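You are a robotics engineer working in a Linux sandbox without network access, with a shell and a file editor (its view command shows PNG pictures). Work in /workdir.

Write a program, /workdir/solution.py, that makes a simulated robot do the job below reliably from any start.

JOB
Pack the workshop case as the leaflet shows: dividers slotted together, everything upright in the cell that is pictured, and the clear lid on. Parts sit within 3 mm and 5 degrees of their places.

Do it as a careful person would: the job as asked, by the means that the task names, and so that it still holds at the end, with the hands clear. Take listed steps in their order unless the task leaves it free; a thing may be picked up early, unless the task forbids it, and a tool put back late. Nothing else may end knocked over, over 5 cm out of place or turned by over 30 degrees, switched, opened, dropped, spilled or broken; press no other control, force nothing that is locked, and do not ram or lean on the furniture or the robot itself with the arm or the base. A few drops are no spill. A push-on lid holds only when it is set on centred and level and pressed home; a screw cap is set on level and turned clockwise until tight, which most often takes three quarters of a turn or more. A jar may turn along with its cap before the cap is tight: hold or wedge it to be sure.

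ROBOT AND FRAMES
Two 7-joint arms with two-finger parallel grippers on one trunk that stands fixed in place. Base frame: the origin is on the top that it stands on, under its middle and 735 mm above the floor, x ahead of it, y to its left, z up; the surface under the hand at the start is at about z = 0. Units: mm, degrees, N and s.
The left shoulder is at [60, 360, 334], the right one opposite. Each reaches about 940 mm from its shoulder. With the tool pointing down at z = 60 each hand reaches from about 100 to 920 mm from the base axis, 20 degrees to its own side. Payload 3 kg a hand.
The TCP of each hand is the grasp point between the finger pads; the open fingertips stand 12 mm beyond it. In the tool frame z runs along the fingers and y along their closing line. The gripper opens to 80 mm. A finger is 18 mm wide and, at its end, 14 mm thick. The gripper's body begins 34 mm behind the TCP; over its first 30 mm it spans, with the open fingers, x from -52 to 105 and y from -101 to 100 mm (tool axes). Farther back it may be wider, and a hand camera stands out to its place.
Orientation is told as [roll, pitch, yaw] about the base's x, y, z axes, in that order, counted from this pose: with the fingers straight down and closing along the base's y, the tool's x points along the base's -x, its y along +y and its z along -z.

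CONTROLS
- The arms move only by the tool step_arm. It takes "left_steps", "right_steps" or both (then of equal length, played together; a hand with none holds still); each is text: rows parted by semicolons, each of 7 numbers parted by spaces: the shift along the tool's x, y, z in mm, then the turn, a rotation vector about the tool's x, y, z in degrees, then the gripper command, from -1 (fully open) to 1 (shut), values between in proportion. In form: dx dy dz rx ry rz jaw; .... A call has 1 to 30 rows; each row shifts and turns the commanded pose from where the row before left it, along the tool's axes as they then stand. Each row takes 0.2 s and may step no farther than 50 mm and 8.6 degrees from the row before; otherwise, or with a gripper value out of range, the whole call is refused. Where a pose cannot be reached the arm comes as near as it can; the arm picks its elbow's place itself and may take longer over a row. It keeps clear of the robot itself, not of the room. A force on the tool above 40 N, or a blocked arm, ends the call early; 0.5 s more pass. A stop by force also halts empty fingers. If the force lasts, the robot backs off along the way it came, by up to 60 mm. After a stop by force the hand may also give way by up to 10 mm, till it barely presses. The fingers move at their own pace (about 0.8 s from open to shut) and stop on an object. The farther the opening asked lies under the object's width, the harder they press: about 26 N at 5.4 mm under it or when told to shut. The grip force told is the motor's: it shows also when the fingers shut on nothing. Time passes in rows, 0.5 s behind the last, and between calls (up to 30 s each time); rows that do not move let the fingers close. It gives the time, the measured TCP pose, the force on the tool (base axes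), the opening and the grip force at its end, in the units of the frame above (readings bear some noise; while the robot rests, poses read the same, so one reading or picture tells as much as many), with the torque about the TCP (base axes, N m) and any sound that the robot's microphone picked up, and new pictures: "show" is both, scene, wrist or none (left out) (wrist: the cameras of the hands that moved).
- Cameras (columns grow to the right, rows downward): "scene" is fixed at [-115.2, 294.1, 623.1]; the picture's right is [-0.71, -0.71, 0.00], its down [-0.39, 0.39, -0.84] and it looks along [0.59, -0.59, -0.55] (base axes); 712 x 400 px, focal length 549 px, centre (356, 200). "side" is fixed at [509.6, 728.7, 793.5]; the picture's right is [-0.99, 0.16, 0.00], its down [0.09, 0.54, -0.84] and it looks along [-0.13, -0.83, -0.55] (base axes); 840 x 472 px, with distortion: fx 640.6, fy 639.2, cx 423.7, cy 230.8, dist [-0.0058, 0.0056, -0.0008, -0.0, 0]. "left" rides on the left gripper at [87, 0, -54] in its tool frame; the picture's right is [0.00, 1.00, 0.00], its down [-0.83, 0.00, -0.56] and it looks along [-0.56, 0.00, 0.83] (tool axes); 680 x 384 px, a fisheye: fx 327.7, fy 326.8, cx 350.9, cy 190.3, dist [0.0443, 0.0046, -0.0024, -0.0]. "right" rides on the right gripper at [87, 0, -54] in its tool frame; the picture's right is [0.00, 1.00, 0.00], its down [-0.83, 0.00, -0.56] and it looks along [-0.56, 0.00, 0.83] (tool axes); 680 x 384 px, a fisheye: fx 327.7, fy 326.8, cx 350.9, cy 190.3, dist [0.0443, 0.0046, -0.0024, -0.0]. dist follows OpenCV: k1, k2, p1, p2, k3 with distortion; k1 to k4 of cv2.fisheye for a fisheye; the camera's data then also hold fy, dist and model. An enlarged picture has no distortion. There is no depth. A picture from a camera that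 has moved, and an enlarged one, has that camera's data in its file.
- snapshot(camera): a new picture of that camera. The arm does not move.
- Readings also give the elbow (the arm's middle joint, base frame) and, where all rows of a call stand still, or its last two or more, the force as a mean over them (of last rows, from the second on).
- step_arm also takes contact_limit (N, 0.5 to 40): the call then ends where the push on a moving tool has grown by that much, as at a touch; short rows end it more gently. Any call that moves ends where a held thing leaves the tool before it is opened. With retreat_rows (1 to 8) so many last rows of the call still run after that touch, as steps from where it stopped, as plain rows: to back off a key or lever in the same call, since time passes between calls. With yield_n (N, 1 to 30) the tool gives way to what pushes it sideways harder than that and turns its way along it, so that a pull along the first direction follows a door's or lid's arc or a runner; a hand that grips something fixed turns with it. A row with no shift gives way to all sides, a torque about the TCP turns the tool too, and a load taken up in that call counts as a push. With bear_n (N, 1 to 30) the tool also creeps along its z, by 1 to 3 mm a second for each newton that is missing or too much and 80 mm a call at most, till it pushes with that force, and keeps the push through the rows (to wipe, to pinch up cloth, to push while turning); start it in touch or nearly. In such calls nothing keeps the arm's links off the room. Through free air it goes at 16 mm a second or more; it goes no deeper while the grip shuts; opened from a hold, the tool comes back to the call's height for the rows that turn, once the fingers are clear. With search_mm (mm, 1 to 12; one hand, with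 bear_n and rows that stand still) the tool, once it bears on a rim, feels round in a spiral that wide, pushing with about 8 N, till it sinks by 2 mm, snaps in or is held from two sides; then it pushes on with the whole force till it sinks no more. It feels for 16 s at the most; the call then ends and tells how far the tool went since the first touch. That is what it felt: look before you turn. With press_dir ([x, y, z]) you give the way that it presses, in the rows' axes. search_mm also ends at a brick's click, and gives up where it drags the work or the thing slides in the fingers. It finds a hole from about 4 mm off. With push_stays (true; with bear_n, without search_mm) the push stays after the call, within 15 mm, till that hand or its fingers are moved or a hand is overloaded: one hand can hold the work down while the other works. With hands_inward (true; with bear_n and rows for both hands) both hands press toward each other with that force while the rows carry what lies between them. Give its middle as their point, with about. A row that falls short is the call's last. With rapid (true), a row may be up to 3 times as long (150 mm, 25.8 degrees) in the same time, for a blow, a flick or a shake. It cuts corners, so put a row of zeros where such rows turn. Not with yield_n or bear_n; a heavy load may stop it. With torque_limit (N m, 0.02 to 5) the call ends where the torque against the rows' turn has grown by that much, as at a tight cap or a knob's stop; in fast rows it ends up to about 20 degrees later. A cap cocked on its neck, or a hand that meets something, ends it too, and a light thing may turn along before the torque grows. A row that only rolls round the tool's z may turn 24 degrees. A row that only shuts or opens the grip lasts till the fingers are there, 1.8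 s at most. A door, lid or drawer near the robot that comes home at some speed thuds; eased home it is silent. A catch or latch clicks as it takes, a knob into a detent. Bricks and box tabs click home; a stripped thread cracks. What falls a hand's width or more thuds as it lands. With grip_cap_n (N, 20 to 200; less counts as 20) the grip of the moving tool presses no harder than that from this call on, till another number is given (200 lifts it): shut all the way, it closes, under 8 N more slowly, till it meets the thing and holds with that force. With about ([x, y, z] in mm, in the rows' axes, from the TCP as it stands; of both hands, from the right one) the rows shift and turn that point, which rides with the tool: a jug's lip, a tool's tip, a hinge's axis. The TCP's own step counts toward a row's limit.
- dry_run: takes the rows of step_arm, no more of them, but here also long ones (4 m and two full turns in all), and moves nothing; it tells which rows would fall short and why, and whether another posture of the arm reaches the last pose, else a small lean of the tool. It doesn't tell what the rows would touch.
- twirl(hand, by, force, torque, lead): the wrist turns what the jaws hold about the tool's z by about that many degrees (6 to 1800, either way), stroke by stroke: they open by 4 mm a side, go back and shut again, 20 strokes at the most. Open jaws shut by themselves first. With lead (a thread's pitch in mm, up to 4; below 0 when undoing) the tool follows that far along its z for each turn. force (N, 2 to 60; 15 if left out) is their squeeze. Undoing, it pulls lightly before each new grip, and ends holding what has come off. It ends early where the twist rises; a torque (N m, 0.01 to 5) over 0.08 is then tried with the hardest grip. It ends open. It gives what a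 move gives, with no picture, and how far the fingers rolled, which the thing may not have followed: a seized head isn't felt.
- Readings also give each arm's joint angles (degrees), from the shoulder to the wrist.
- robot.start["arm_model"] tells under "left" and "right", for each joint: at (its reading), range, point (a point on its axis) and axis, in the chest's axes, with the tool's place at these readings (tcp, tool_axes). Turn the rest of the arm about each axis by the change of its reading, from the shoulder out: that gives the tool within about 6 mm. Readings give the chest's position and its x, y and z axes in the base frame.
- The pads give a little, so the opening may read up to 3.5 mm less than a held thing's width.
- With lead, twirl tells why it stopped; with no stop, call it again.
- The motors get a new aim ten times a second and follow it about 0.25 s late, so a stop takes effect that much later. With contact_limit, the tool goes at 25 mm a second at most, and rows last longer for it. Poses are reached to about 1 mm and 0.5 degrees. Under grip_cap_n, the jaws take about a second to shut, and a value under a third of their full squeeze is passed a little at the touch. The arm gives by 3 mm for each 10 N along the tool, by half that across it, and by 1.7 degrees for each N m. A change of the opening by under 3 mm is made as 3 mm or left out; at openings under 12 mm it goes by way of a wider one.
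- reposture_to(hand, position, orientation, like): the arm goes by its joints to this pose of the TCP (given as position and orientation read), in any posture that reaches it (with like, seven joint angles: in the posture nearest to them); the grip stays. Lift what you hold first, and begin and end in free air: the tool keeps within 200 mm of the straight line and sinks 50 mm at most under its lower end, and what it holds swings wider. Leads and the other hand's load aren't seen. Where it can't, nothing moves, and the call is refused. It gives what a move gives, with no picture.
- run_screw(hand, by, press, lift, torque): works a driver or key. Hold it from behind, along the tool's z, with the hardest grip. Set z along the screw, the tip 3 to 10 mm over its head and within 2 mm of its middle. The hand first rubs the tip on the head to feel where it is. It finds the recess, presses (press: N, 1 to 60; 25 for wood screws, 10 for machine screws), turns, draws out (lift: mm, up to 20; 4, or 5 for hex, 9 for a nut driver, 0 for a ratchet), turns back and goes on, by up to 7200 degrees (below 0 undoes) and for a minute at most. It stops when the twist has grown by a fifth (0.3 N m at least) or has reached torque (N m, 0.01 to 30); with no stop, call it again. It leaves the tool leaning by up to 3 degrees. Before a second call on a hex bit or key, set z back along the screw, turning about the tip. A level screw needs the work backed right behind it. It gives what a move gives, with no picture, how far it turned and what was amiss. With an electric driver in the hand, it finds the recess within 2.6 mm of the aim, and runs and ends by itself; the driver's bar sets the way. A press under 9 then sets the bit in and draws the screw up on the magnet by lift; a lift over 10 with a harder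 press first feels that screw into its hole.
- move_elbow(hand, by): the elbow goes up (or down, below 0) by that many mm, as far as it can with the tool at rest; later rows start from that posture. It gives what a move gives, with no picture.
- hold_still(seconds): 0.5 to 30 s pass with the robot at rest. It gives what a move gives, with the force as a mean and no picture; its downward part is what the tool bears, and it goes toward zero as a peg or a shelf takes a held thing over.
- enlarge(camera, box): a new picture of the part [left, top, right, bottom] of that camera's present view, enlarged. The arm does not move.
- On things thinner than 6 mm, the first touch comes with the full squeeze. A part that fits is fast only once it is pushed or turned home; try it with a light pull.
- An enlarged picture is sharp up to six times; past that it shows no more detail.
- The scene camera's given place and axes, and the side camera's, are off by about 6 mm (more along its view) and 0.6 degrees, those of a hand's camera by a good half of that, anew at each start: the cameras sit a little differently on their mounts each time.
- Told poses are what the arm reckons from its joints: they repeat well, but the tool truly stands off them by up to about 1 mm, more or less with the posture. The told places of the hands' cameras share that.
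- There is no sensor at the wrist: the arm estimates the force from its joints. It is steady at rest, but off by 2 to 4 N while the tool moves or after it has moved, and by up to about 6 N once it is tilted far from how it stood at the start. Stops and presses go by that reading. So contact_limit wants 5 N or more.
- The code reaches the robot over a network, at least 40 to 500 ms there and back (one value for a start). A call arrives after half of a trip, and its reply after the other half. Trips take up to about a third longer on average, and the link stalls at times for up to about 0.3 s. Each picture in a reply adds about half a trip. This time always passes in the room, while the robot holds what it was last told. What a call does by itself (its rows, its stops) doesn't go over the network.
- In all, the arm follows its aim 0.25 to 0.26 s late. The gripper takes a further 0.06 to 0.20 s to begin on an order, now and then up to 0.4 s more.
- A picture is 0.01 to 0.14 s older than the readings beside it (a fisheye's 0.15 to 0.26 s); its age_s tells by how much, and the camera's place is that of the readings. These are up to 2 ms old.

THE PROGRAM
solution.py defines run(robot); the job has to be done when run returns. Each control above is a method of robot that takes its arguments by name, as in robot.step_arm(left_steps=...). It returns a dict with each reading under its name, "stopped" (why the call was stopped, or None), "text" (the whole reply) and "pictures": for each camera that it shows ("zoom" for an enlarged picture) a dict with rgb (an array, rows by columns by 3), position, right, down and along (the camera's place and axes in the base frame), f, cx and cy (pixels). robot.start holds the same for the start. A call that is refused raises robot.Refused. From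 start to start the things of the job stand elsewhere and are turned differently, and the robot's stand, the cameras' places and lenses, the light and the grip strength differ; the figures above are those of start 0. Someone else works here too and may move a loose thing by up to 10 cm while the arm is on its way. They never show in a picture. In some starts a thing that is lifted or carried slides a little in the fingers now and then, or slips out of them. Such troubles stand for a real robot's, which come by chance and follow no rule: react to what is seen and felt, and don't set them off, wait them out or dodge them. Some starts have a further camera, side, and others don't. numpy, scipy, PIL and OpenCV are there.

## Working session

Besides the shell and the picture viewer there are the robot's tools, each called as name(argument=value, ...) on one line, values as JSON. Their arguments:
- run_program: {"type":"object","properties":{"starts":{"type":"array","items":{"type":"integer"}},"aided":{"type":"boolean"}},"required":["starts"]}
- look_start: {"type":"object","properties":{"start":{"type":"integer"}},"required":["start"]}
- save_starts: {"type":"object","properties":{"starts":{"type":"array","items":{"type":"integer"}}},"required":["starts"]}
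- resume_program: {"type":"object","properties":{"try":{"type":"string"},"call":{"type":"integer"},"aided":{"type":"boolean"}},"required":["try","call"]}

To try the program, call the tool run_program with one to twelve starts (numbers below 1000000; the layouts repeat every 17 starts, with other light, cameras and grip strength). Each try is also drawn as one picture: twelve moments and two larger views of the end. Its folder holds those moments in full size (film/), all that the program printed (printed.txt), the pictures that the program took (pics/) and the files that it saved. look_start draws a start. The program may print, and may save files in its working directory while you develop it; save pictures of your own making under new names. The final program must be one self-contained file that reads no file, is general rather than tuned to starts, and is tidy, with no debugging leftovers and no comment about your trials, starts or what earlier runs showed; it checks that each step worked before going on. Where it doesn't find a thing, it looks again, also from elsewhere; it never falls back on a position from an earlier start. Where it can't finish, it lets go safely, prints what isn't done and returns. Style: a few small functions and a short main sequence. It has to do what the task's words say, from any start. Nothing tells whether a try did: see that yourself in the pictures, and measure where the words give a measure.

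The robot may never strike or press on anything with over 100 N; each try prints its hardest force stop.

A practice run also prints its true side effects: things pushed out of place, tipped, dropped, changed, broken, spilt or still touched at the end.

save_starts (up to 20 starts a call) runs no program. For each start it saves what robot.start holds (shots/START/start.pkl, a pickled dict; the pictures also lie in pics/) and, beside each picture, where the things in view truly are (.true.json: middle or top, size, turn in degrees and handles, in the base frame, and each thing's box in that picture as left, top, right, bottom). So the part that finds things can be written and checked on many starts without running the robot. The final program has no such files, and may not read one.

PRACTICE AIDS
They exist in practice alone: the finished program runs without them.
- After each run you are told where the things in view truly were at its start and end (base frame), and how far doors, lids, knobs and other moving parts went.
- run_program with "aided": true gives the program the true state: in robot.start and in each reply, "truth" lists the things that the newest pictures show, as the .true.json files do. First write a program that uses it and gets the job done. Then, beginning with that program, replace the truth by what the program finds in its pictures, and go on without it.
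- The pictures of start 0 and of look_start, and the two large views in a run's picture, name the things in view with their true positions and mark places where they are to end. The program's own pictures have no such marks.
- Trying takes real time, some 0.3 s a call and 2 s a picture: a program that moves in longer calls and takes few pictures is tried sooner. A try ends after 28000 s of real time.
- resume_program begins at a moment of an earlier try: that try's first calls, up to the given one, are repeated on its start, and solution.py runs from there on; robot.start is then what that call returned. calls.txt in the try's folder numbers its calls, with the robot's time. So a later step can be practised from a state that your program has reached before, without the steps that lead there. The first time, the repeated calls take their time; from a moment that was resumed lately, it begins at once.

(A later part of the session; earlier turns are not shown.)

```bash
cd /workdir && cat src/5_job.py; cat src/9_debug.py; cat v/torture.py
```

```text
# ---------------------------------------------------------------- what is where

def apart(thing, a, b):
    """How far the thing lies from itself in the two poses: sideways and in height."""
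    gaps = apply(a, thing.corners()) - apply(b, thing.corners())
    sideways = norm((a - b)[:2, 3]) if thing.round else norm(gaps[:, :2], axis=1).max()
    return sideways, np.abs(gaps[:, 2]).max()


def find(views, thing, others=(), slack=STANDING, lifts=(0,)):
    """Find the thing anywhere over the board, standing on it or lifted by so much; None if it is not there."""
    pose, score = max((search(views, thing, (350, -370), (210, 320), BOARD + thing.size[2] + lift, None, others)
                       for lift in lifts), key=itemgetter(1))
    view = min(views, key=lambda v: norm(v.camera[:2, 3] - pose[:2, 3]) - 1000 * v.share(thing, pose))
    pose, support = fit(view, thing, pose, slack)
    return pose if score + support > .7 and score > .25 else None


def refind(view, thing, span, slack=STANDING, lifts=(0,)):
    """Measure the thing within span of where it is expected; None if it is not there."""
    pose, support = fit(view, thing, thing.pose, slack)
    if support < .8:
        *middle, top, _, _, yaw = figures(thing.pose)
        yaws = yaw + min(3, 180 / norm(thing.size[:2])) * np.arange(-span // 4, span // 4 + 1)
        start, _ = max((search([view], thing, middle, span, top + lift, [yaw] if thing.round else yaws)
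                        for lift in lifts), key=itemgetter(1))
        pose, support = max((pose, support), fit(view, thing, start, slack), key=itemgetter(1))
    return pose if support > .4 else None


class Scene:
    held = None

    def __init__(self):
        self.case, self.parts, self.leaflet, self.room = make_case(), make_parts(), make_leaflet(), make_room()
        self.lid, self.packed, self.area, self.wood = self.parts[-1], [], None, None

    def obstacles(self, *but):
        return [thing for thing in (self.room, self.leaflet, self.case, *self.parts)
                if thing.pose is not None and thing not in (self.held, *but)]

    def loose(self):
        return [part for part in self.parts if part not in (self.held, *self.packed)]

    def locate(self, thing, pose):
        """Note where a thing is. The case has its front toward the robot, and takes its contents along."""
        if pose is None:
            raise Trouble(f'the {thing.name} is not where it was looked for')
        if thing is self.case:
            pose = pose if pose[0, 1] > 0 else pose @ frame(yaw=180)
            for part in self.packed:
                part.pose = pose @ inv(thing.pose) @ part.pose
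        thing.pose = pose

    def take_stock(self, view):
        """Note how far the things are spread at the start, where the dividers' racks are, and the wood's colour."""
        self.area = np.vstack([apply(part.pose, part.corners()) for part in self.parts])[:, :2]
        self.room.blocks += [(*(part.pose @ frame(end * part.size[0]))[:2, 3], 16, 18, BOARD + 10, 0, 0)
                             for part in self.parts if part.thin for end in (-.32, .32)]
        rim = view.project(apply(self.case.pose, rectangle(227, 115)[:, :3]))[0]
        self.wood = np.median(sample(view.rgb, rim[None])[0], axis=0)

    def lookalikes(self, part):
        """Boxes round what could be mistaken for the part."""
        def colour(thing):
            return thing.tint if thing.coloured else thing.thin

        boxes = [other.box(other.pose) for other in self.parts if other is not part and colour(other) == colour(part)]
        boxes.append((self.leaflet.pose @ frame(-12, lean=20) @ frame(z=150), (0, 900, 300)))
        for side in (-1, 1) if part.thin else ():
            boxes += [(self.case.pose @ frame(y=side * 57.5), (233, 5, 0)),
                      (self.case.pose @ frame(side * 113.5), (5, 121, 0))]
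        return [(pose, np.add(size, 4)) for pose, size in boxes]

    def hunt_for(self, part, views):
        """Find a part that has gone astray, whichever side of it is up."""
        boxes = self.lookalikes(part)
        pose, score, side = max(((*hunt(views, side, self.wood, boxes, self.area), side)
                                 for side in (part, part.flat) if side), key=itemgetter(1))
        x, y, z, roll, lean, yaw = figures(pose)
        if abs(roll) < 7 and abs(lean) < (7 if part.small else 2):
            pose = frame(x, y, z if z > BOARD + side.size[2] + 2.5 else BOARD + side.size[2], yaw=yaw)
        note('hunt', part.name, figures(pose), score, side is part, tr(part, pose))
        self.locate(part, pose @ inv(side.shift) if score > .25 else None)

    def case_seen(self, view):
        """The case and its contents as one thing, without the edges that are hidden in this view."""
        case, edges, coloured = copy(self.case), [self.case.edges], [False] * len(self.case.edges)
        for part in self.packed:
            own = part.edges[part.edges[:, 4] != 0] if part.thin else part.edges
            pose = inv(self.case.pose) @ part.pose
            edges.append(np.c_[apply(pose, own[:, :3]), own[:, 3:] @ pose[:3, :3].T].round(2))
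            coloured += [not part.thin] * len(own)
        boxes = [part.box(raised(part.pose, -1)) for part in self.packed if not part.thin]
        clear = view.past(boxes, apply(case.pose, np.vstack(edges)[:, :3]))
        case.edges, case.coloured = np.vstack(edges)[clear], np.array(coloured)[clear]
        case.pose = frame(*case.pose[:2, 3], BOARD + case.size[2], yaw=figures(case.pose)[5])
        case.tint = brightness if boxes else WOOD
        return case

    def settle(self, part, pose, tolerance=3.3):
        """Note where a part that is let go has come to rest; if that is its place, it is packed."""
        self.locate(part, pose)
        seat = self.case.pose @ part.place
        x, y, _, _, _, yaw = figures(inv(seat) @ pose)
        level_pose, turn = seat @ frame(x, y, yaw=yaw), (yaw + part.symmetry / 2) % part.symmetry - part.symmetry / 2
        note('result', np.array([x, y, turn, apart(part, pose, level_pose)[1]]))
        if np.hypot(x, y) < tolerance and (part.round or abs(turn) < 6) and apart(part, pose, level_pose)[1] < 6:
            part.pose = seat if part.thin else level_pose
            self.packed.append(part)

    def has_room(self, thing, pose, margin):
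        """Whether the thing could stand there with this margin all round."""
        x, y = (np.linspace(-half, half, int(half)) for half in np.divide(thing.size[:2], 2) + margin)
        ground = apply(pose, np.dstack(np.meshgrid(x, y, 0)).reshape(-1, 3))
        covers = (depth_inside(block, other.pose, ground)
                  for other in self.obstacles(thing.whole, *self.packed) for block in other.blocks)
        return not any(np.any((inside > -1) & (top > BOARD + 1)) for inside, top in covers)

    def free_spots(self, part):
        """Where on the board the part could stand with room around it, the nearest spots first."""
        low, high = self.area.min(0), self.area.max(0)
        spots = sorted(product(*map(np.arange, low + 2, high, (12, 12))), key=lambda s: norm(s - part.pose[:2, 3]))
        for spot, yaw in product(spots, figures(self.case.pose)[5] + np.arange(0, part.symmetry, 90)):
            pose = frame(*spot, BOARD + part.size[2], yaw=yaw)
            corners = apply(pose, part.corners())[:, :2]
            if np.all((corners > low) & (corners < high)) and self.has_room(part, pose, 11 if part.whole.small else 3):
                yield pose


# ---------------------------------------------------------------- fitting parts in

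def slot_in(arm, seat):
    """Set a divider on the rim beside its grooves, sweep it across them end by end, and press it home."""
    def goal(along, across, lift):
        return seat @ frame(along, across, lift) @ inv(arm.grip)

    def height():
        return (inv(seat) @ arm.pose @ arm.grip)[2, 3]

    arm.go(goal(0, -2.5, CASE_DEPTH + 4))
    if not arm.move(goal(0, -2.5, CASE_DEPTH - 5), step=1, contact_limit=6):
        return False
    rim = height()
    note('rim', figures(inv(seat) @ arm.pose @ arm.grip))
    corners = [(1.2, -2.5), (1.2, 2.5), (-1.2, 2.5), (-1.2, -2.5)] * 2
    arm.move(*[goal(*corner, rim - 1 - (k + 1) // 2) for k, corner in enumerate(corners)],
             goal(0, 0, rim - 6), step=1)
    for _ in range(2):
        arm.move(goal(0, 0, rim - CASE_DEPTH - 4), step=2.5, contact_limit=8)
        stop = height()
        note('sunk', rim - stop)
        if rim - stop > CASE_DEPTH - 2.5:
            return True
        arm.move(*[goal(x, y / 2, stop - 1 - k / 2) for k, (x, y) in enumerate(corners)], goal(0, 0, stop), step=1)
    return False


def level(arm, case, place):
    """Press a divider that has swung in the fingers on the wall that runs along it, so that it is level again."""
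    wall = place.copy()
    wall[:2, 3] = (0, 57.5) if arm.load.size[0] > 200 else (np.copysign(113.5, place[0, 3]), 0)
    wall = raised(case @ wall, CASE_DEPTH)
    arm.go(raised(wall, 25) @ inv(arm.grip))
    if arm.move(raised(wall, -12) @ inv(arm.grip), step=3, contact_limit=12):
        x, y, _, _, _, yaw = figures(arm.pose @ arm.grip)
        arm.grip = inv(arm.pose) @ frame(x, y, wall[2, 3], yaw=yaw)
    arm.go(raised(arm.pose, 30))


def lower_in(arm, seat, drop):
    """Lower a part to its seat, or as near to it as the fingers get; wiggle it if it meets an edge."""
    for wiggle in (1.5, 0):
        arm.move(raised(seat, drop or -3) @ inv(arm.grip), step=3, contact_limit=6)
        note('left', figures(inv(seat) @ arm.pose @ arm.grip), drop)
        if (arm.pose @ arm.grip - seat)[2, 3] < drop + 3:
            return True
        if wiggle:
            corners = wiggle * np.array([(1, 1), (-1, 1), (-1, -1), (1, -1), (1, 1), (0, 0)])
            arm.move(*[frame(x, y, -1.5) @ arm.pose for x, y in corners], step=1)
    return False


# ---------------------------------------------------------------- the job

class Job(Scene):
    def __init__(self, robot):
        super().__init__()
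        self.right = Arm(robot, 'right', (60, -360, 334), (-135, 135), frame(420, -540, 450), (420, -380, 230),
                         ((0, 16), (-55, 36), (55, 36)), frame(425, -130, 260, roll=70))
        self.left = Arm(robot, 'left', (60, 360, 334), (-275, 55), frame(400, 250, 360, yaw=-90), (400, -150, 230),
                        ((-90, 4), (-180, 8), (-260, 28)), frame(425, -130, 260, roll=20, yaw=180))
        self.refused, self.surveys, self.setbacks, self.setbacks_at_pick = robot.Refused, 0, 0, 0

    @property
    def holder(self):
        return next((arm for arm in (self.left, self.right) if arm.load), None)

    @property
    def held(self):
        return self.holder and self.holder.load.whole

    def use(self, arm):
        """Get the other arm out of the way."""
        other = self.left if arm is self.right else self.right
        if norm((other.pose - other.rest)[:3, 3]) > 10:
            other.travel(other.rest, self.obstacles())
            if other is self.left and abs(other.joints[2]) > 60:
                other.straighten()

    def prepare(self, arm):
        self.use(arm)
        if not arm.calibrated:
            self.calibrate(arm)

    def overview(self, ys=(-540, -370, -200)):
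        """Pictures of the board from above, each time from a slightly different place."""
        self.use(self.right)
        x, shift = ((425, 0), (455, 35), (405, -35))[self.surveys % 3]
        views = []
        for y in np.add(ys, shift):
            self.right.travel(frame(x, y, 310, lean=28) @ DOWN, self.obstacles())
            views.append(self.right.look(np.array([(110, y - 230, 40), (590, y + 230, 40)])))
        return views

    def survey(self):
        """Look the whole board over and note where everything is."""
        self.surveys += 1
        if not self.right.calibrated:
            self.locate(self.case, find(self.overview([-370]), self.case, (), ROUGHLY, (-6, 0, 6)))
            self.calibrate(self.right)
        views = self.overview()
        if self.leaflet.pose is None:
            self.leaflet.pose = search(views, self.leaflet, (550, -370), 80, 0, np.arange(-15, 15, .5))[0]
        self.locate(self.case, refind(views[1], self.case_seen(views[1]), 110))
        found = [self.case]
        for part in self.loose():
            pose = None if part.astray else find(views, part, found)
            part.astray = pose is None and self.area is not None
            if not part.astray:
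                self.locate(part, pose)
                found.append(part)
        if self.area is None:
            self.take_stock(views[1])

    def look_round(self, part):
        """Pictures of the part from four sides."""
        arm, views, middle = self.right, [], part.box(part.pose)[0][:3, 3]
        half = min(part.size[0] / 2, 80) + 30
        for dx, dy in ((0, -150), (-100, 0), (0, 150), (100, 0)):
            pose = frame(middle[0] + dx, middle[1] + dy, 270, lean=32 + dx / 7) @ DOWN @ frame(*-arm.eye[:3, 3])
            arm.travel(arm.nearest_clear(pose, self.obstacles()), self.obstacles())
            views.append(arm.look(middle + half * np.array(list(product((-1, 1), (-1, 1), (0,))))))
        return views

    def track_down(self, part):
        """Find out how a part lies that has gone astray: it may be in its place, or stand on the board."""
        self.hunt_for(part, self.overview())
        self.hunt_for(part, self.look_round(part))
        x, y, top, _, _, yaw = figures(part.pose)
        standing = frame(x, y, BOARD + part.size[2], yaw=yaw)
        if slant(part.pose) < 1 and top < standing[2, 3] + 5 and self.has_room(part, standing, -3 * (not part.thin)):
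            part.pose, part.astray = standing, False
        else:
            self.settle(part, part.pose, tolerance=5)

    def find_case(self, arm):
        """Measure the case from close by; returns the view and how far the case has moved."""
        view, expected = arm.look(apply(self.case.pose, self.case.corners())), self.case.pose
        self.locate(self.case, refind(view, self.case_seen(view), 8))
        return view, apart(self.case, self.case.pose, expected)[0]

    def calibrate(self, arm):
        """Work out how the hand's camera sits from how it sees the case from three sides."""
        seen = []
        for yaw, lean in arm.outlooks:
            pose = frame(*self.case.pose[:3, 3], 0, lean, yaw) @ DOWN
            pose = pose @ frame(*-apply(arm.eye, np.array([[0, 0, 230 + 10 * self.setbacks]]))[0])
            arm.travel(arm.nearest_clear(pose, self.obstacles()), self.obstacles())
            view = arm.look(apply(self.case.pose, self.case.corners(15)))
            pose = refind(view, self.case_seen(view), 20, ROUGHLY, range(-12, 13, 3))
            if pose is None:
                raise Trouble('the case is not where it was')
            seen.append((view.camera, inv(view.camera) @ pose))

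        def misfit(x):
            case = frame(x[6], x[7], BOARD + self.case.size[2], yaw=x[8])
< truncated lines 290-414 >
... part.place if target is None else target
        return plan_grip(arms, part, start, target, obstacles, variety=4 * max(self.setbacks - 1, 0))

    def shifts(self, part):
        """Things that can be gripped, each with the spots from which the part is nearer to being packed."""
        movable = [thing for thing in self.loose() if not (thing.thin or thing.astray) and self.plan(thing, thing.pose)]
        movable.sort(key=lambda thing: norm((thing.pose - part.pose)[:2, 3]))
        for target, thing in product((None, part.pose), movable):
            if target is None if thing is part else self.plan(part, target, thing):
                yield thing, (spot for spot in self.free_spots(thing) if self.plan(part, target, thing, spot))
        for thing in movable:
            if thing is not part and norm((thing.pose - part.pose)[:2, 3]) < 150:
                yield thing, (spot for spot in self.free_spots(thing) if norm((spot - part.pose)[:2, 3]) > 200)

    def make_way(self, part):
        """Shift the part to where it can be gripped better, or a thing that keeps the hand from it."""
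        for thing, spots in self.shifts(part):
            for spot in spots:
                plan = self.plan(thing, spot)
                if plan:
                    self.pick(thing, plan)
                    return self.set_down(plan.arm, [spot])
        raise Trouble(f'no grip brings the {part.name} to its place')

    def set_down(self, arm, spots=()):
        """Set the held part down on the board, at one of these spots or else at the nearest free one."""
        part = arm.load
        for spot in chain(spots, self.free_spots(part)):
            if way := plan_release(arm, spot, self.obstacles()):
                part.pose = spot @ way[0]
                self.use(arm)
                arm.travel(raised(part.pose, 52) @ inv(arm.grip), self.obstacles())
                if arm.touch_down(part.pose @ inv(arm.grip)) > 8:
                    raise Trouble(f'something is in the way where the {part.name} was to stand')
                return arm.release()
        raise Trouble(f'there is no room to set the {part.name} down')

    def plan_rescue(self, part, ahead=True):
        """How to set a fallen part down upright, or so that it can be righted next: stand-in, grip and spot."""
        def can_be_righted(pose):
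            return self.plan_handover(part.at(pose)) if part.thin else self.plan_rescue(part.at(pose), False)

        for stand_in in stand_ins(part):
            upright = slant(stand_in.shift) < 45
            if (upright or ahead) and self.plan(stand_in, stand_in.pose):
                for spot in self.free_spots(stand_in):
                    plan = self.plan(stand_in, spot)
                    if plan and (upright or can_be_righted(spot @ inv(stand_in.shift))):
                        return stand_in, plan, spot

    def plan_handover(self, divider):
        """Only on the board does the one notch of a short divider show for sure which edge is its top."""
        sure = divider.size[0] > 200 or divider.pose[2, 3] < BOARD + 8
        return sure and slant(divider.pose) > 50 and plan_handover(
            (self.left, self.right), divider, self.case.pose @ divider.place, self.obstacles(divider.whole))

    def pushes(self, part):
        """Headings and lengths: those that let a flat divider be handed over, then some that may tip a part up."""
        if part.thin and slant(part.pose) > 50:
            x, y, _, _, _, yaw = figures(part.pose @ part.flat.shift)
            for length, turn in product(range(10, 90, 10), range(0, 360, 90)):
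                midway, end = (frame(x, y, BOARD + 3, yaw=yaw + turn) @ frame(share * length, yaw=-turn)
                               for share in (.5, 1))
                if (self.has_room(part.flat, midway, -5) and self.has_room(part.flat, end, -1)
                        and self.plan_handover(part.at(end @ inv(part.flat.shift)))):
                    yield yaw + turn, length + 3
        for heading in DICE.normal(np.degrees(np.arctan2(*-part.pose[1::-1, 2])), 60, 30):
            yield heading, 25

    def nudge(self, part):
        """Push a part that cannot be gripped, near its top, with the side of the shut fingers."""
        skin = apply(part.pose, surface(part.box(part.pose)[1], part.round)[:, :3])
        level = max(skin[:, 2].max() - 12, skin[:, 2].min(), BOARD)
        skin = skin[skin[:, 2] >= level]
        point = Thing(part.name, (1, 1, 1), None, None, 360, depths=(0,))
        point.whole, point.small, point.turns = part, False, np.array([90, 270])
        for heading, length in self.pushes(part):
            middle = frame(*skin[:, :2].mean(0), level, yaw=heading)
            start = middle @ frame(apply(inv(middle), skin)[:, 0].min() - 19)
            if plan := self.plan(point.at(start), start @ frame(length + 5)):
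                arm, plan.arm.gap = plan.arm, 0
                self.use(arm)
                arm.travel(raised(start @ plan.grip, 30), self.obstacles())
                if arm.touch_down(start @ plan.grip, 1) < 3:
                    arm.move(frame(*start[:3, 0] * (length + 5)) @ arm.pose, step=3, contact_limit=10)
                return arm.go(raised(arm.pose, 50))
        raise Trouble(f'the {part.name} lies where the hands do not get at it')

    def rescue(self, part):
        """One step that brings a fallen part upright onto the board, or a divider upright into a hand."""
        if plan := part.thin and slant(part.pose) <= 50 and self.plan(part):
            self.pick(part, plan)
        elif plans := part.thin and self.plan_handover(part):
            self.hand_over(part, *plans)
        elif move := self.plan_rescue(part):
            stand_in, plan, spot = move
            self.pick(stand_in, plan)
            self.set_down(plan.arm, [spot])
        else:
            self.nudge(part)

    def advance(self, part):
        """One step that brings the part to its place, or at least nearer to it."""
        arm, draw = self.holder, self.plan_draw()
        if draw and self.setbacks < 4:
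            self.draw_case(*draw)
        elif arm:
            way = arm.load is part and plan_release(arm, self.case.pose @ part.place, self.obstacles())
            if way and not (part.small and self.setbacks > self.setbacks_at_pick + 1):
                self.put_in(arm, *way)
            else:
                self.set_down(arm)
        elif part.astray:
            self.track_down(part)
            if part.astray and part not in self.packed:
                self.rescue(part)
        elif plan := self.plan(part):
            self.pick(part, plan)
        else:
            self.make_way(part)

    def withdraw(self):
        """Raise both hands clear; one that has lost its load opens first."""
        for arm in (self.left, self.right):
            if arm.load and not arm.holds():
                arm.load.whole.astray, arm.load = True, None
                arm.set_gap(20)
            arm.move(raised(arm.pose, max(140 - arm.pose[2, 3], 0)))

    def pack(self, part):
        """Pack this part, looking everything over anew after each setback. Returns whether it is packed."""
        self.setbacks, unsure = 0, self.area is None
        for _ in range(40):
            if part in self.packed or self.setbacks > 9:
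                break
            try:
                if unsure:
                    self.withdraw()
                    self.survey()
                else:
                    self.advance(part)
                unsure = False
            except (Trouble, self.refused) as trouble:
                print(trouble)
                self.setbacks, unsure = self.setbacks + 1, True
        return part in self.packed

    def stand_clear(self):
        """Set down what is still held, and bring both hands to rest."""
        for _ in range(3):
            try:
                self.withdraw()
                if self.holder:
                    self.set_down(self.holder)
                self.use(self.left)
                return self.use(self.right)
            except (Trouble, self.refused) as trouble:
                print(trouble)


def run(robot):
    job = Job(robot)
    for part in job.parts:
        if not job.pack(part):
            break
    job.stand_clear()
    missing = [part.name for part in job.parts if part not in job.packed]
    print('Not packed: ' + ', '.join(missing) if missing else 'The case is packed and its lid is on.')


# DEBUG
import pickle, time, traceback
np.set_printoptions(precision=2, suppress=True, linewidth=220)
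LOG = []; CALLS = []; TRUTH = {}; OUT = open('log.txt', 'w'); N = [0]; NOW = [0]; JOB = []
def say(*a): print(*a, file=OUT, flush=True)
def note(*a): say('   note', *[round(x, 1) if isinstance(x, float) else x for x in a])
TN = {'case': 'workshop case', 'lid': 'clear lid'}
def tr(thing, pose):
    w = TN.get(thing.name, thing.name).split()
    c = [t for t in TRUTH.get('t', []) if w[0] in t['name'] and w[-1] in t['name']]
    if not c: return ''
    t = min(c, key=lambda t: norm(np.array(t['centre'][:2]) - pose[:2, 3]))
    return 'TRUE %s top %s yaw %s tilt %s' % (t['centre'][:2], t['foot_top_z'][1], t['yaw'], t['tilt'])
class Proxy:
    def __init__(s, r): s.r = r; s.start = r.start; s.Refused = r.Refused
    def __getattr__(s, n):
        def f(**k):
            r = getattr(s.r, n)(**k); N[0] += 1; CALLS.append((n, k, {a: b for a, b in r.items() if a != 'pictures'})); NOW[0] = r.get('t', NOW[0])
            if r.get('truth') and r.get('pictures'):
                t = r['truth']; TRUTH['t'] = t['things'] if isinstance(t, dict) else t
            if n == 'reposture_to' or (r.get('right_elbow') and r['right_elbow'][1] < -525 and n == 'step_arm'): say('   !elbow call', N[0], n, r['right_elbow'], r['right_joint angles'])
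            if r.get('stopped'): say('   !stop call', N[0], r['stopped'][:230])
            for line in r.get('text', '').split('\n'):
                if any(w in line for w in ('sound', 'heard', 'microphone', 'click', 'thud', 'out of reach', 'short by', 'leant', 'struck', 'lean on')): say('   !text call', N[0], line[:190])
            return r
        return f
_fit = fit
def fit(view, thing, pose, slack, window=3):
    p, s = _fit(view, thing, pose, slack, window); views = [view]
    LOG.append(dict(call=views[0].call, calls=[v.call for v in views], name=thing.name, camera=views[0].camera, start=pose, pose=p, slack=slack, support=s))
    if not QUIET[0]: say('   fit', views[0].call, thing.name, figures(p), 'd', figures(inv(pose) @ p), 'sup %.2f' % s, 'score %.2f' % SCORE[0], tr(thing, p))
    LOG[-1].update(score=SCORE[0], true=tr(thing, p), quiet=QUIET[0]); SCORE[0] = 0
    return p, s
_search = search
def search(views, thing, *a, **k):
    p, s = _search(views, thing, *a, **k)
    SCORE[0] = max(SCORE[0], s)
    return p, s
QUIET = [0]; SCORE = [0]
_look = Arm.look
def look(s, *a, **k):
    v = _look(s, *a, **k); v.call = N[0]; v.tool = s.pose
    np.savez_compressed('view%03d.npz' % N[0], rgb=np.uint8(v.rgb * 255 + .5), camera=v.camera, f=v.f, centre=v.centre, tool=s.pose, free=v.free)
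    return v
Arm.look = look
def wrap(name, quiet=0):
    old = getattr(Job, name)
    def new(s, *a, **k):
        d = []
        for x in a:
            if isinstance(x, Thing): d.append(x.name)
            if isinstance(x, Arm): d.append('%s %s gap %.1f' % (x.side, x.load and x.load.name, x.opening))
            if isinstance(x, Plan) and name == 'pick':
                g = x.grip; d.append('%s yaw %.0f lean %.0f off %s twist %s gap %s' % (x.arm.side, x.arm.heading(a[0].pose @ g), figures(g @ DOWN)[4], g[:3, 3], x.twist, x.gap))
        if name == 'put_in': d.append('yaw %.0f drop %.1f' % (a[0].heading(s.case.pose @ a[0].load.place @ a[1] @ inv(a[0].grip)), a[2]))
        if name != 'advance': say('%s [call %d t %.0f]' % (name, N[0], NOW[0]), *d)
        QUIET[0] += quiet
        try: r = old(s, *a, **k)
        except Trouble as t:
            if name in ('advance', 'survey'): say('   TROUBLE call', N[0], t)
            raise
        finally: QUIET[0] -= quiet
        if name == 'survey': say('    ', '; '.join('%s %s' % (p.name[:8], figures(p.pose)[[0, 1, 5]].round(1)) for p in [s.leaflet, s.case] + s.parts if p not in s.packed and not p.astray), 'ASTRAY', [p.name for p in s.loose() if p.astray])
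        return r
    setattr(Job, name, new)
for n_ in ('calibrate', 'pick', 'put_in', 'set_down', 'make_way', 'advance', 'draw_case', 'track_down', 'rescue', 'hand_over', 'nudge'): wrap(n_)
wrap('survey', 1)
HUNTS = []; _hf = Scene.hunt_for
def hunt_for(s, part, views):
    HUNTS.append(dict(index=s.parts.index(part), calls=[v.call for v in views], boxes=s.lookalikes(part), wood=s.wood, area=s.area, truth=TRUTH.get('t'),
                      poses=[p.pose for p in s.parts], case=s.case.pose, leaflet=s.leaflet.pose, blocks=s.room.blocks, packed=[s.parts.index(p) for p in s.packed]))
    try: _hf(s, part, views); HUNTS[-1]['pose'] = part.pose
    finally: pickle.dump(HUNTS, open('hunts.pkl', 'wb'))
Scene.hunt_for = hunt_for
_run = run
def run(robot):
    t0 = time.time()
    try: _run(Proxy(robot))
    except Exception: say(traceback.format_exc()); print('EXC', traceback.format_exc()[-200:])
    finally: pickle.dump(LOG, open('log.pkl', 'wb')); pickle.dump(CALLS, open('calls.pkl', 'wb')); say('END t', NOW[0], 'calls', N[0], 'real %.0f' % (time.time() - t0))

# TORTURE
RND = np.random.default_rng()
def drop_travel(arm, goal, obstacles, lo=0., hi=1.):
    got = []
    old = arm.go; arm.go = lambda *p: got.extend(p)
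    _travel(arm, goal, obstacles); arm.go = old
    poses = arm.pose, *got
    rows = [row for a, b in zip(poses, poses[1:]) for row in rows_between(a, b, 1, 45)]
    k = int(RND.uniform(lo, hi) * len(rows)); jaw = 1 - (arm.load.width + 14) / 40
    rows = rows[:k] + [' '.join(r.split()[:6] + ['%.3f' % jaw]) for r in rows[k:k + 3]]
    say('DROP', arm.load.name, k, len(rows), len(poses))
    for f in range(0, len(rows), 30): arm.read(arm.robot.step_arm(**{arm.side + '_steps': ';'.join(rows[f:f + 30])}))
    arm.set_gap(arm.load.width + 14); arm.set_gap(0)
    raise Trouble('dropped on purpose')
_travel = Arm.travel; ARMED = [None]; DONE = set()
def travel(arm, goal, obstacles, **k):
    if ARMED[0] is not None and arm.load is ARMED[0]:
        ARMED[0] = None
        drop_travel(arm, goal, obstacles, *SPAN)
    return _travel(arm, goal, obstacles, **k)
Arm.travel = travel
_put = Job.put_in
def put_in(s, arm, *a):
    i = s.parts.index(arm.load)
    if i not in DONE:
        DONE.add(i)
        if RND.random() < DROPS.get(i, 0): ARMED[0] = arm.load
    return _put(s, arm, *a)
Job.put_in = put_in
_pack = Job.pack
def pack(s, part):
    if s.parts.index(part) >= LAST: return False
    ok = _pack(s, part); say('PACKED' if ok else 'GAVE UP', part.name)
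    return ok
Job.pack = pack
_wd = Job.withdraw
def withdraw(s):
    if s.setbacks > 4: s.setbacks = 99
    return _wd(s)
Job.withdraw = withdraw
```

```bash
cd /workdir && sed -n 165,325p src/5_job.py
```

```text
    wall = raised(case @ wall, CASE_DEPTH)
    arm.go(raised(wall, 25) @ inv(arm.grip))
    if arm.move(raised(wall, -12) @ inv(arm.grip), step=3, contact_limit=12):
        x, y, _, _, _, yaw = figures(arm.pose @ arm.grip)
        arm.grip = inv(arm.pose) @ frame(x, y, wall[2, 3], yaw=yaw)
    arm.go(raised(arm.pose, 30))


def lower_in(arm, seat, drop):
    """Lower a part to its seat, or as near to it as the fingers get; wiggle it if it meets an edge."""
    for wiggle in (1.5, 0):
        arm.move(raised(seat, drop or -3) @ inv(arm.grip), step=3, contact_limit=6)
        note('left', figures(inv(seat) @ arm.pose @ arm.grip), drop)
        if (arm.pose @ arm.grip - seat)[2, 3] < drop + 3:
            return True
        if wiggle:
            corners = wiggle * np.array([(1, 1), (-1, 1), (-1, -1), (1, -1), (1, 1), (0, 0)])
            arm.move(*[frame(x, y, -1.5) @ arm.pose for x, y in corners], step=1)
    return False


# ---------------------------------------------------------------- the job

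class Job(Scene):
    def __init__(self, robot):
        super().__init__()
        self.right = Arm(robot, 'right', (60, -360, 334), (-135, 135), frame(420, -540, 450), (420, -380, 230),
                         ((0, 16), (-55, 36), (55, 36)), frame(425, -130, 260, roll=70))
        self.left = Arm(robot, 'left', (60, 360, 334), (-275, 55), frame(400, 250, 360, yaw=-90), (400, -150, 230),
                        ((-90, 4), (-180, 8), (-260, 28)), frame(425, -130, 260, roll=20, yaw=180))
        self.refused, self.surveys, self.setbacks, self.setbacks_at_pick = robot.Refused, 0, 0, 0

    @property
    def holder(self):
        return next((arm for arm in (self.left, self.right) if arm.load), None)

    @property
    def held(self):
        return self.holder and self.holder.load.whole

    def use(self, arm):
        """Get the other arm out of the way."""
        other = self.left if arm is self.right else self.right
        if norm((other.pose - other.rest)[:3, 3]) > 10:
            other.travel(other.rest, self.obstacles())
            if other is self.left and abs(other.joints[2]) > 60:
                other.straighten()

    def prepare(self, arm):
        self.use(arm)
        if not arm.calibrated:
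            self.calibrate(arm)

    def overview(self, ys=(-540, -370, -200)):
        """Pictures of the board from above, each time from a slightly different place."""
        self.use(self.right)
        x, shift = ((425, 0), (455, 35), (405, -35))[self.surveys % 3]
        views = []
        for y in np.add(ys, shift):
            self.right.travel(frame(x, y, 310, lean=28) @ DOWN, self.obstacles())
            views.append(self.right.look(np.array([(110, y - 230, 40), (590, y + 230, 40)])))
        return views

    def survey(self):
        """Look the whole board over and note where everything is."""
        self.surveys += 1
        if not self.right.calibrated:
            self.locate(self.case, find(self.overview([-370]), self.case, (), ROUGHLY, (-6, 0, 6)))
            self.calibrate(self.right)
        views = self.overview()
        if self.leaflet.pose is None:
            self.leaflet.pose = search(views, self.leaflet, (550, -370), 80, 0, np.arange(-15, 15, .5))[0]
        self.locate(self.case, refind(views[1], self.case_seen(views[1]), 110))
        found = [self.case]
        for part in self.loose():
            pose = None if part.astray else find(views, part, found)
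            part.astray = pose is None and self.area is not None
            if not part.astray:
                self.locate(part, pose)
                found.append(part)
        if self.area is None:
            self.take_stock(views[1])

    def look_round(self, part):
        """Pictures of the part from four sides."""
        arm, views, middle = self.right, [], part.box(part.pose)[0][:3, 3]
        half = min(part.size[0] / 2, 80) + 30
        for dx, dy in ((0, -150), (-100, 0), (0, 150), (100, 0)):
            pose = frame(middle[0] + dx, middle[1] + dy, 270, lean=32 + dx / 7) @ DOWN @ frame(*-arm.eye[:3, 3])
            arm.travel(arm.nearest_clear(pose, self.obstacles()), self.obstacles())
            views.append(arm.look(middle + half * np.array(list(product((-1, 1), (-1, 1), (0,))))))
        return views

    def track_down(self, part):
        """Find out how a part lies that has gone astray: it may be in its place, or stand on the board."""
        self.hunt_for(part, self.overview())
        self.hunt_for(part, self.look_round(part))
        x, y, top, _, _, yaw = figures(part.pose)
        standing = frame(x, y, BOARD + part.size[2], yaw=yaw)
        if slant(part.pose) < 1 and top < standing[2, 3] + 5 and self.has_room(part, standing, -3 * (not part.thin)):
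            part.pose, part.astray = standing, False
        else:
            self.settle(part, part.pose, tolerance=5)

    def find_case(self, arm):
        """Measure the case from close by; returns the view and how far the case has moved."""
        view, expected = arm.look(apply(self.case.pose, self.case.corners())), self.case.pose
        self.locate(self.case, refind(view, self.case_seen(view), 8))
        return view, apart(self.case, self.case.pose, expected)[0]

    def calibrate(self, arm):
        """Work out how the hand's camera sits from how it sees the case from three sides."""
        seen = []
        for yaw, lean in arm.outlooks:
            pose = frame(*self.case.pose[:3, 3], 0, lean, yaw) @ DOWN
            pose = pose @ frame(*-apply(arm.eye, np.array([[0, 0, 230 + 10 * self.setbacks]]))[0])
            arm.travel(arm.nearest_clear(pose, self.obstacles()), self.obstacles())
            view = arm.look(apply(self.case.pose, self.case.corners(15)))
            pose = refind(view, self.case_seen(view), 20, ROUGHLY, range(-12, 13, 3))
            if pose is None:
                raise Trouble('the case is not where it was')
            seen.append((view.camera, inv(view.camera) @ pose))

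        def misfit(x):
            case = frame(x[6], x[7], BOARD + self.case.size[2], yaw=x[8])
            errors = [figures(inv(case) @ camera @ frame(*x[:6]) @ pose) for camera, pose in seen]
            return np.r_[(errors / np.repeat((.4, .1), 3)).ravel(), x[:6] / np.repeat((4, .5), 3)]

        result = least_squares(misfit, np.r_[np.zeros(6), figures(pose)[[0, 1, 5]]])
        note('mount', result.x[:6], np.abs(result.fun).max())
        if np.abs(result.fun).max() > 5:
            raise Trouble('the views of the case do not agree')
        arm.mount, arm.calibrated = frame(*result.x[:6]), True

    def plan_draw(self):
        """The arm that can draw a case that stands too near outward, its first pose, and how far; or None."""
        shifts = range(int(CASE_DISTANCE - self.case.pose[0, 3]), 8, -2)
        shift = next((s for s in shifts if self.has_room(self.case, self.case.pose @ frame(y=s), 4)), 0)
        for arm, lean in product((self.right, self.left), range(0, 53, 4)) if shift else ():
            start = self.case.pose @ frame(y=38, yaw=90) @ grip_pose(lean, 0, 12)
            if not arm.load and arm.reaches(start) and headroom(start, 42, self.obstacles()) > 0:
                return arm, start, shift

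    def draw_case(self, arm, start, shift):
        """Draw the case outward with two fingers behind its far wall."""
        self.prepare(arm)
        arm.gap = 42
        arm.travel(raised(start, 40), self.obstacles())
        if self.find_case(arm)[1] > 4 or arm.move(start, step=5, contact_limit=7):
            raise Trouble('the fingers do not get into the case')
        arm.move(frame(*self.case.pose[:3, 1] * (8 + shift)) @ start, step=3)
        arm.go(frame(x=-6) @ arm.pose, frame(-6, 0, 40) @ arm.pose)
        self.locate(self.case, self.case.pose @ frame(y=shift))
        self.find_case(arm)

    def pick(self, part, plan):
        """Grip the part and lift it. One that stands upright is first measured from close by."""
        arm, twist = plan.arm, frame(yaw=plan.twist)
        self.prepare(arm)
        arm.gap = plan.gap
        arm.travel(backed(part.pose @ twist @ plan.grip, 50), self.obstacles())
```

```bash
cd /workdir && sed -n 325,420p src/5_job.py; cat h7.py; cat h11.py; cat la.sh lq.sh; ls runs | tail -30
```

```text
        arm.travel(backed(part.pose @ twist @ plan.grip, 50), self.obstacles())
        if not part.whole.astray:
            expected = part.pose
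            self.locate(part, refind(arm.look(apply(part.pose, part.corners(12))), part, 12))
            if apart(part, part.pose, expected)[0] > 5:
                raise Trouble(f'the {part.name} has been moved')
        self.setbacks_at_pick = self.setbacks
        arm.grasp(part, part.pose @ twist, plan.grip)
        arm.go(raised(arm.pose, 100 if part.whole.astray else 50))

    def hand_over(self, divider, give, take):
        """Pinch a divider that lies flat by its edges, and pass it to the other hand."""
        giver, taker = give.arm, take.arm
        self.prepare(taker)
        self.pick(divider.flat.at(divider.pose @ divider.flat.shift), give)
        giver.travel(giver.meeting @ inv(giver.grip), self.obstacles())
        pose, taker.gap = giver.pose @ giver.grip @ inv(divider.flat.shift), 24
        taker.travel(backed(pose @ take.grip, 50), self.obstacles())
        taker.grasp(divider, pose, take.grip)
        giver.load = None
        giver.set_gap(44)
        giver.go(giver.pose @ frame(z=-60))

    def sight(self, arm):
        """Measure how the held part sits in the fingers, and where the case is. Returns whether that worked."""
        part = copy(arm.load)
        outline = apply(arm.grip, part.corners(8))
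        outline[:, 0] = np.maximum(outline[:, 0], -40)
        view = arm.look(apply(arm.pose, outline), at_load=True)
        part.pose = arm.pose @ arm.grip
        pose = refind(view, part, 12, HELD if part.small else HELD_LEVEL, (0,) if part.thin else (0, -4, -8))
        if pose is not None:
            arm.grip = inv(arm.pose) @ pose
        if self.find_case(arm)[1] > 6:
            raise Trouble('the case has been moved')
        return pose is not None

    def put_in(self, arm, turn, drop):
        """Bring the held part over its place, aim it from two heights, and fit it in."""
        part = arm.load
        place = part.place @ turn
        entry = max(part.size[2] - place[2, 3], drop)

        def goal(lift):
            return raised(self.case.pose @ place, lift) @ inv(arm.grip)

        def fits(bias):
            for lift in (8, 4):
                if not self.sight(arm):
                    return False
                arm.go(goal(entry + lift))
            seat = self.case.pose @ place
            if part.thin:
                return slot_in(arm, seat @ frame(bias))
            drop = drop_heights(part, seat, inv(arm.grip), self.obstacles())
            return drop < entry + 4 and lower_in(arm, seat, drop)

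        self.use(arm)
        arm.travel(goal(entry + 30), self.obstacles())
        for bias in (0, .8, -.8):
            if part.thin and (bias or part.astray):
                level(arm, self.case.pose, place)
            arm.go(goal(entry + 30))
            if fits(bias):
                return self.let_go_in_case(arm)
            arm.go(raised(arm.pose, (goal(entry + 30) - arm.pose)[2, 3]))
        raise Trouble(f'the {part.name} does not go in')

    def let_go_in_case(self, arm):
        """Let go of the part, the lid after a firm push, and see whether it lies in its place."""
        part = arm.load
        if part is self.lid:
            arm.move(*[raised(arm.pose, -9)] * 3, arm.pose, step=1.5)
        place = inv(self.case.pose) @ arm.pose @ arm.grip
        place = frame(*part.place[:3, 3], yaw=figures(place)[5])
        part.pose, part.astray = self.case.pose @ place, True
        arm.release()
        view = arm.look(apply(part.pose, part.corners())) if part is self.lid else self.find_case(arm)[0]
        part.pose = self.case.pose @ place
        self.settle(part, refind(view, part, 8, LOOSELY, range(0, 30, 7)))

    def plan(self, part, target=None, moved=None, to=None):
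        """A grip that brings the part to the target, or else to its place, if one thing were moved or gone."""
        obstacles, start = self.obstacles(part.whole, moved), part.pose
        if moved is part:
            start = to
        elif to is not None:
            obstacles.append(moved.at(to))
        arms = (self.left, self.right) if part.size[0] > 200 else (self.right, self.left)
        target = self.case.pose @ part.place if target is None else target
        return plan_grip(arms, part, start, target, obstacles, variety=4 * max(self.setbacks - 1, 0))

    def shifts(self, part):
        """Things that can be gripped, each with the spots from which the part is nearer to being packed."""
        movable = [thing for thing in self.loose() if not (thing.thin or thing.astray) and self.plan(thing, thing.pose)]
        movable.sort(key=lambda thing: norm((thing.pose - part.pose)[:2, 3]))
"""plans for the drop samples"""
from drops import *
from h3 import first_wood
import os
tr = lambda *a: ''
class R: Refused = KeyError
def job_of(d):
    R.start = pickle.load(open('shots/0/start.pkl', 'rb')); j = Job(R)
    L = pickle.load(open(d['run'] + '/log.pkl', 'rb')); names = [p.name for p in j.parts]
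    k = [x['name'] for x in L].index('long divider')
    for p, e in zip(j.parts, L[k:k + 14]): assert p.name == e['name']; p.pose = e['pose']
    j.case.pose, j.leaflet.pose = d['case'], d['leaflet']
    j.take_stock(load(d['run'], d['wide'][1])); j.wood = first_wood(d['run'])
    for i, (p, pose) in enumerate(zip(j.parts, d['poses'])):
        if i < d['index']: p.pose = j.case.pose @ p.place; j.packed.append(p)
        elif pose is not None: p.pose = pose
    return j
def desc(plan, pose):
    t = pose @ plan.grip
    return '%s head %.0f world roll/lean %s rel lean %.0f at %s' % (plan.arm.side, plan.arm.heading(t), figures(t @ DOWN)[3:5].round(), figures(plan.grip @ DOWN)[4], plan.grip[:3, 3].round())
if __name__ == '__main__':
    F = 'v/hunted%s.pkl' % sys.argv[1][:3]; H = pickle.load(open(F, 'rb')) if os.path.exists(F) else {}; prev = None
    for k, d in enumerate(samples(sys.argv[1])):
        if d['truth']['centre'][2] > 200: continue
        j = job_of(d); part = j.parts[d['index']]
        if prev != d['run']: old = []
        prev = d['run']
        if k not in H:
            la = j.lookalikes; j.lookalikes = lambda p: la(p) + (old if p.thin or p is j.lid else [])
            j.hunt_for(part, [load(d['run'], c) for c in d['near']]); H[k] = part.pose; pickle.dump(H, open(F, 'wb'))
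        part.pose = H[k]; b = part.box(part.pose); old = old + [(b[0], np.add(b[1], 4))]
        t0 = time.time(); print(k, part.name, d['truth']['centre'], 'slant %.0f' % slant(part.pose), end=': ')
        if plan := part.thin and slant(part.pose) <= 50 and j.plan(part): print('direct', desc(plan, part.pose), end='')
        elif plans := part.thin and j.plan_handover(part): print('handover', desc(plans[0], part.pose @ part.flat.shift), '->', plans[1].grip[:3, 3].round(), figures(plans[1].grip @ DOWN)[4].round(), end='')
        elif m := j.plan_rescue(part): print('move %.0f' % slant(m[0].shift), desc(m[1], m[0].pose), 'to', figures(m[2])[[0, 1, 5]].round(), end='')
        else: print('NONE; drag', next(j.pushes(part)), end='')
        print(' %.1fs' % (time.time() - t0), flush=True)
"""hunts on 030 and 035: h11.py name-part [wide]"""
from drops import *
from h3 import first_wood
from h9 import views_before
import re
P = make_parts(); names = [p.name for p in P]
def cases(word):
    for d in samples('030*'):
        if word in d['name'] and d['truth']['centre'][2] < 200:
            yield d['run'], d['name'], d['wide'], d['near'], d['truth']['centre'][:2], d['truth']['foot_top_z'][1], d['truth']['tilt']
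    for run in sorted(glob.glob('runs/03[5-9]*') + glob.glob('runs/04*')):
        last = None; seen = set()
        try: lines = open(run + '/log.txt').read().split('\n')
        except Exception: continue
        for i, l in enumerate(lines):
            m = re.match(r'track_down \[call (\d+) t \d+\] (.*)', l)
            if m and word in m[2]:
                hs = [x for x in lines[i + 1:i + 12] if 'note hunt' in x][:2]
                if len(hs) < 2: continue
                t = re.search(r'TRUE \[(.*), (.*)\] top (.*) yaw (.*) tilt (.*)', hs[1])
                if not t: continue
                key = (m[2], float(t[1]) // 25, float(t[2]) // 25, float(t[5]) // 10)
                if key in seen: continue
                seen.add(key)
                cs = [c for c in views_before(run, int(m[1]) + 30, 999) if c > int(m[1])][:7]
                yield run, m[2], cs[:3], cs[3:], [float(t[1]), float(t[2])], float(t[3]), float(t[5])
if __name__ == '__main__':
    for run, name, wide, near, c, top, tilt in cases(sys.argv[1]):
        part = P[names.index(name)]; wood = first_wood(run); L = pickle.load(open(run + '/log.pkl', 'rb'))
        k = [x['name'] for x in L].index('long divider'); poses = [x['pose'] for x in L[k:k + 14]]
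        area = np.vstack([apply(q, p.corners()) for p, q in zip(P, poses)])[:, :2]
        boxes = [(frame(poses[-1][0, 3] + 78, -370) @ frame(-12, lean=20) @ frame(z=150), (4, 900, 300))]
        if name == 'timer': b = P[-1].box(poses[-1]); boxes.append((b[0], np.add(b[1], 4)))
        s = '%s %s true %s top %s tilt %s' % (run[5:], name, c, top, tilt)
        for cs in (wide, near):
            pose, score = hunt([load(run, x) for x in cs], part, wood, boxes, area)
            m = part.box(pose)[0][:3, 3]
            s += ' | d %s z %.0f slant %.0f sc %.2f' % ((m[:2] - c).round().astype(int), apply(pose, surface(part.box(pose)[1], part.round)[:, :3])[:, 2].max(), slant(pose), score)
        print(s, flush=True)
#!/bin/bash
# la.sh run: actions only
./lq.sh $1 200 | grep -v "note rim\|note sunk\|^survey\|note result\|^track\|^rescue\|heard: \|^calib\|on purpose\|^END" | awk '/note hunt/ {h++; if (h==2) print; next} {print; h=0}' | sed -E 's/ note hunt//; s/\[call ([0-9]+) t [0-9]+\]/@\1/; s/ twist 0//; s/\.([0-9])[0-9]/.\1/g' | cut -c1-${2:-135}
#!/bin/bash
# lq.sh run: log without fits
grep -v "^   fit\|!stop.*changed by as much\|^     \|note mount\|!elbow" runs/$1/log.txt | sed -E 's/ +/ /g; s/\[ /[/g' | cut -c1-${2:-170}
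027_start8
028_start1
028_start11
028_start28
028_start7
029_start12
029_start14
029_start2
029_start6
029_start9
030_start10
030_start13
030_start16
030_start3
031_start102
031_start105
031_start109
032_start0
032_start2
032_start6
032_start7
033_start1
033_start3
033_start4
033_start8
033_start9
034_start9
035_start10
035_start2
035_start5
```

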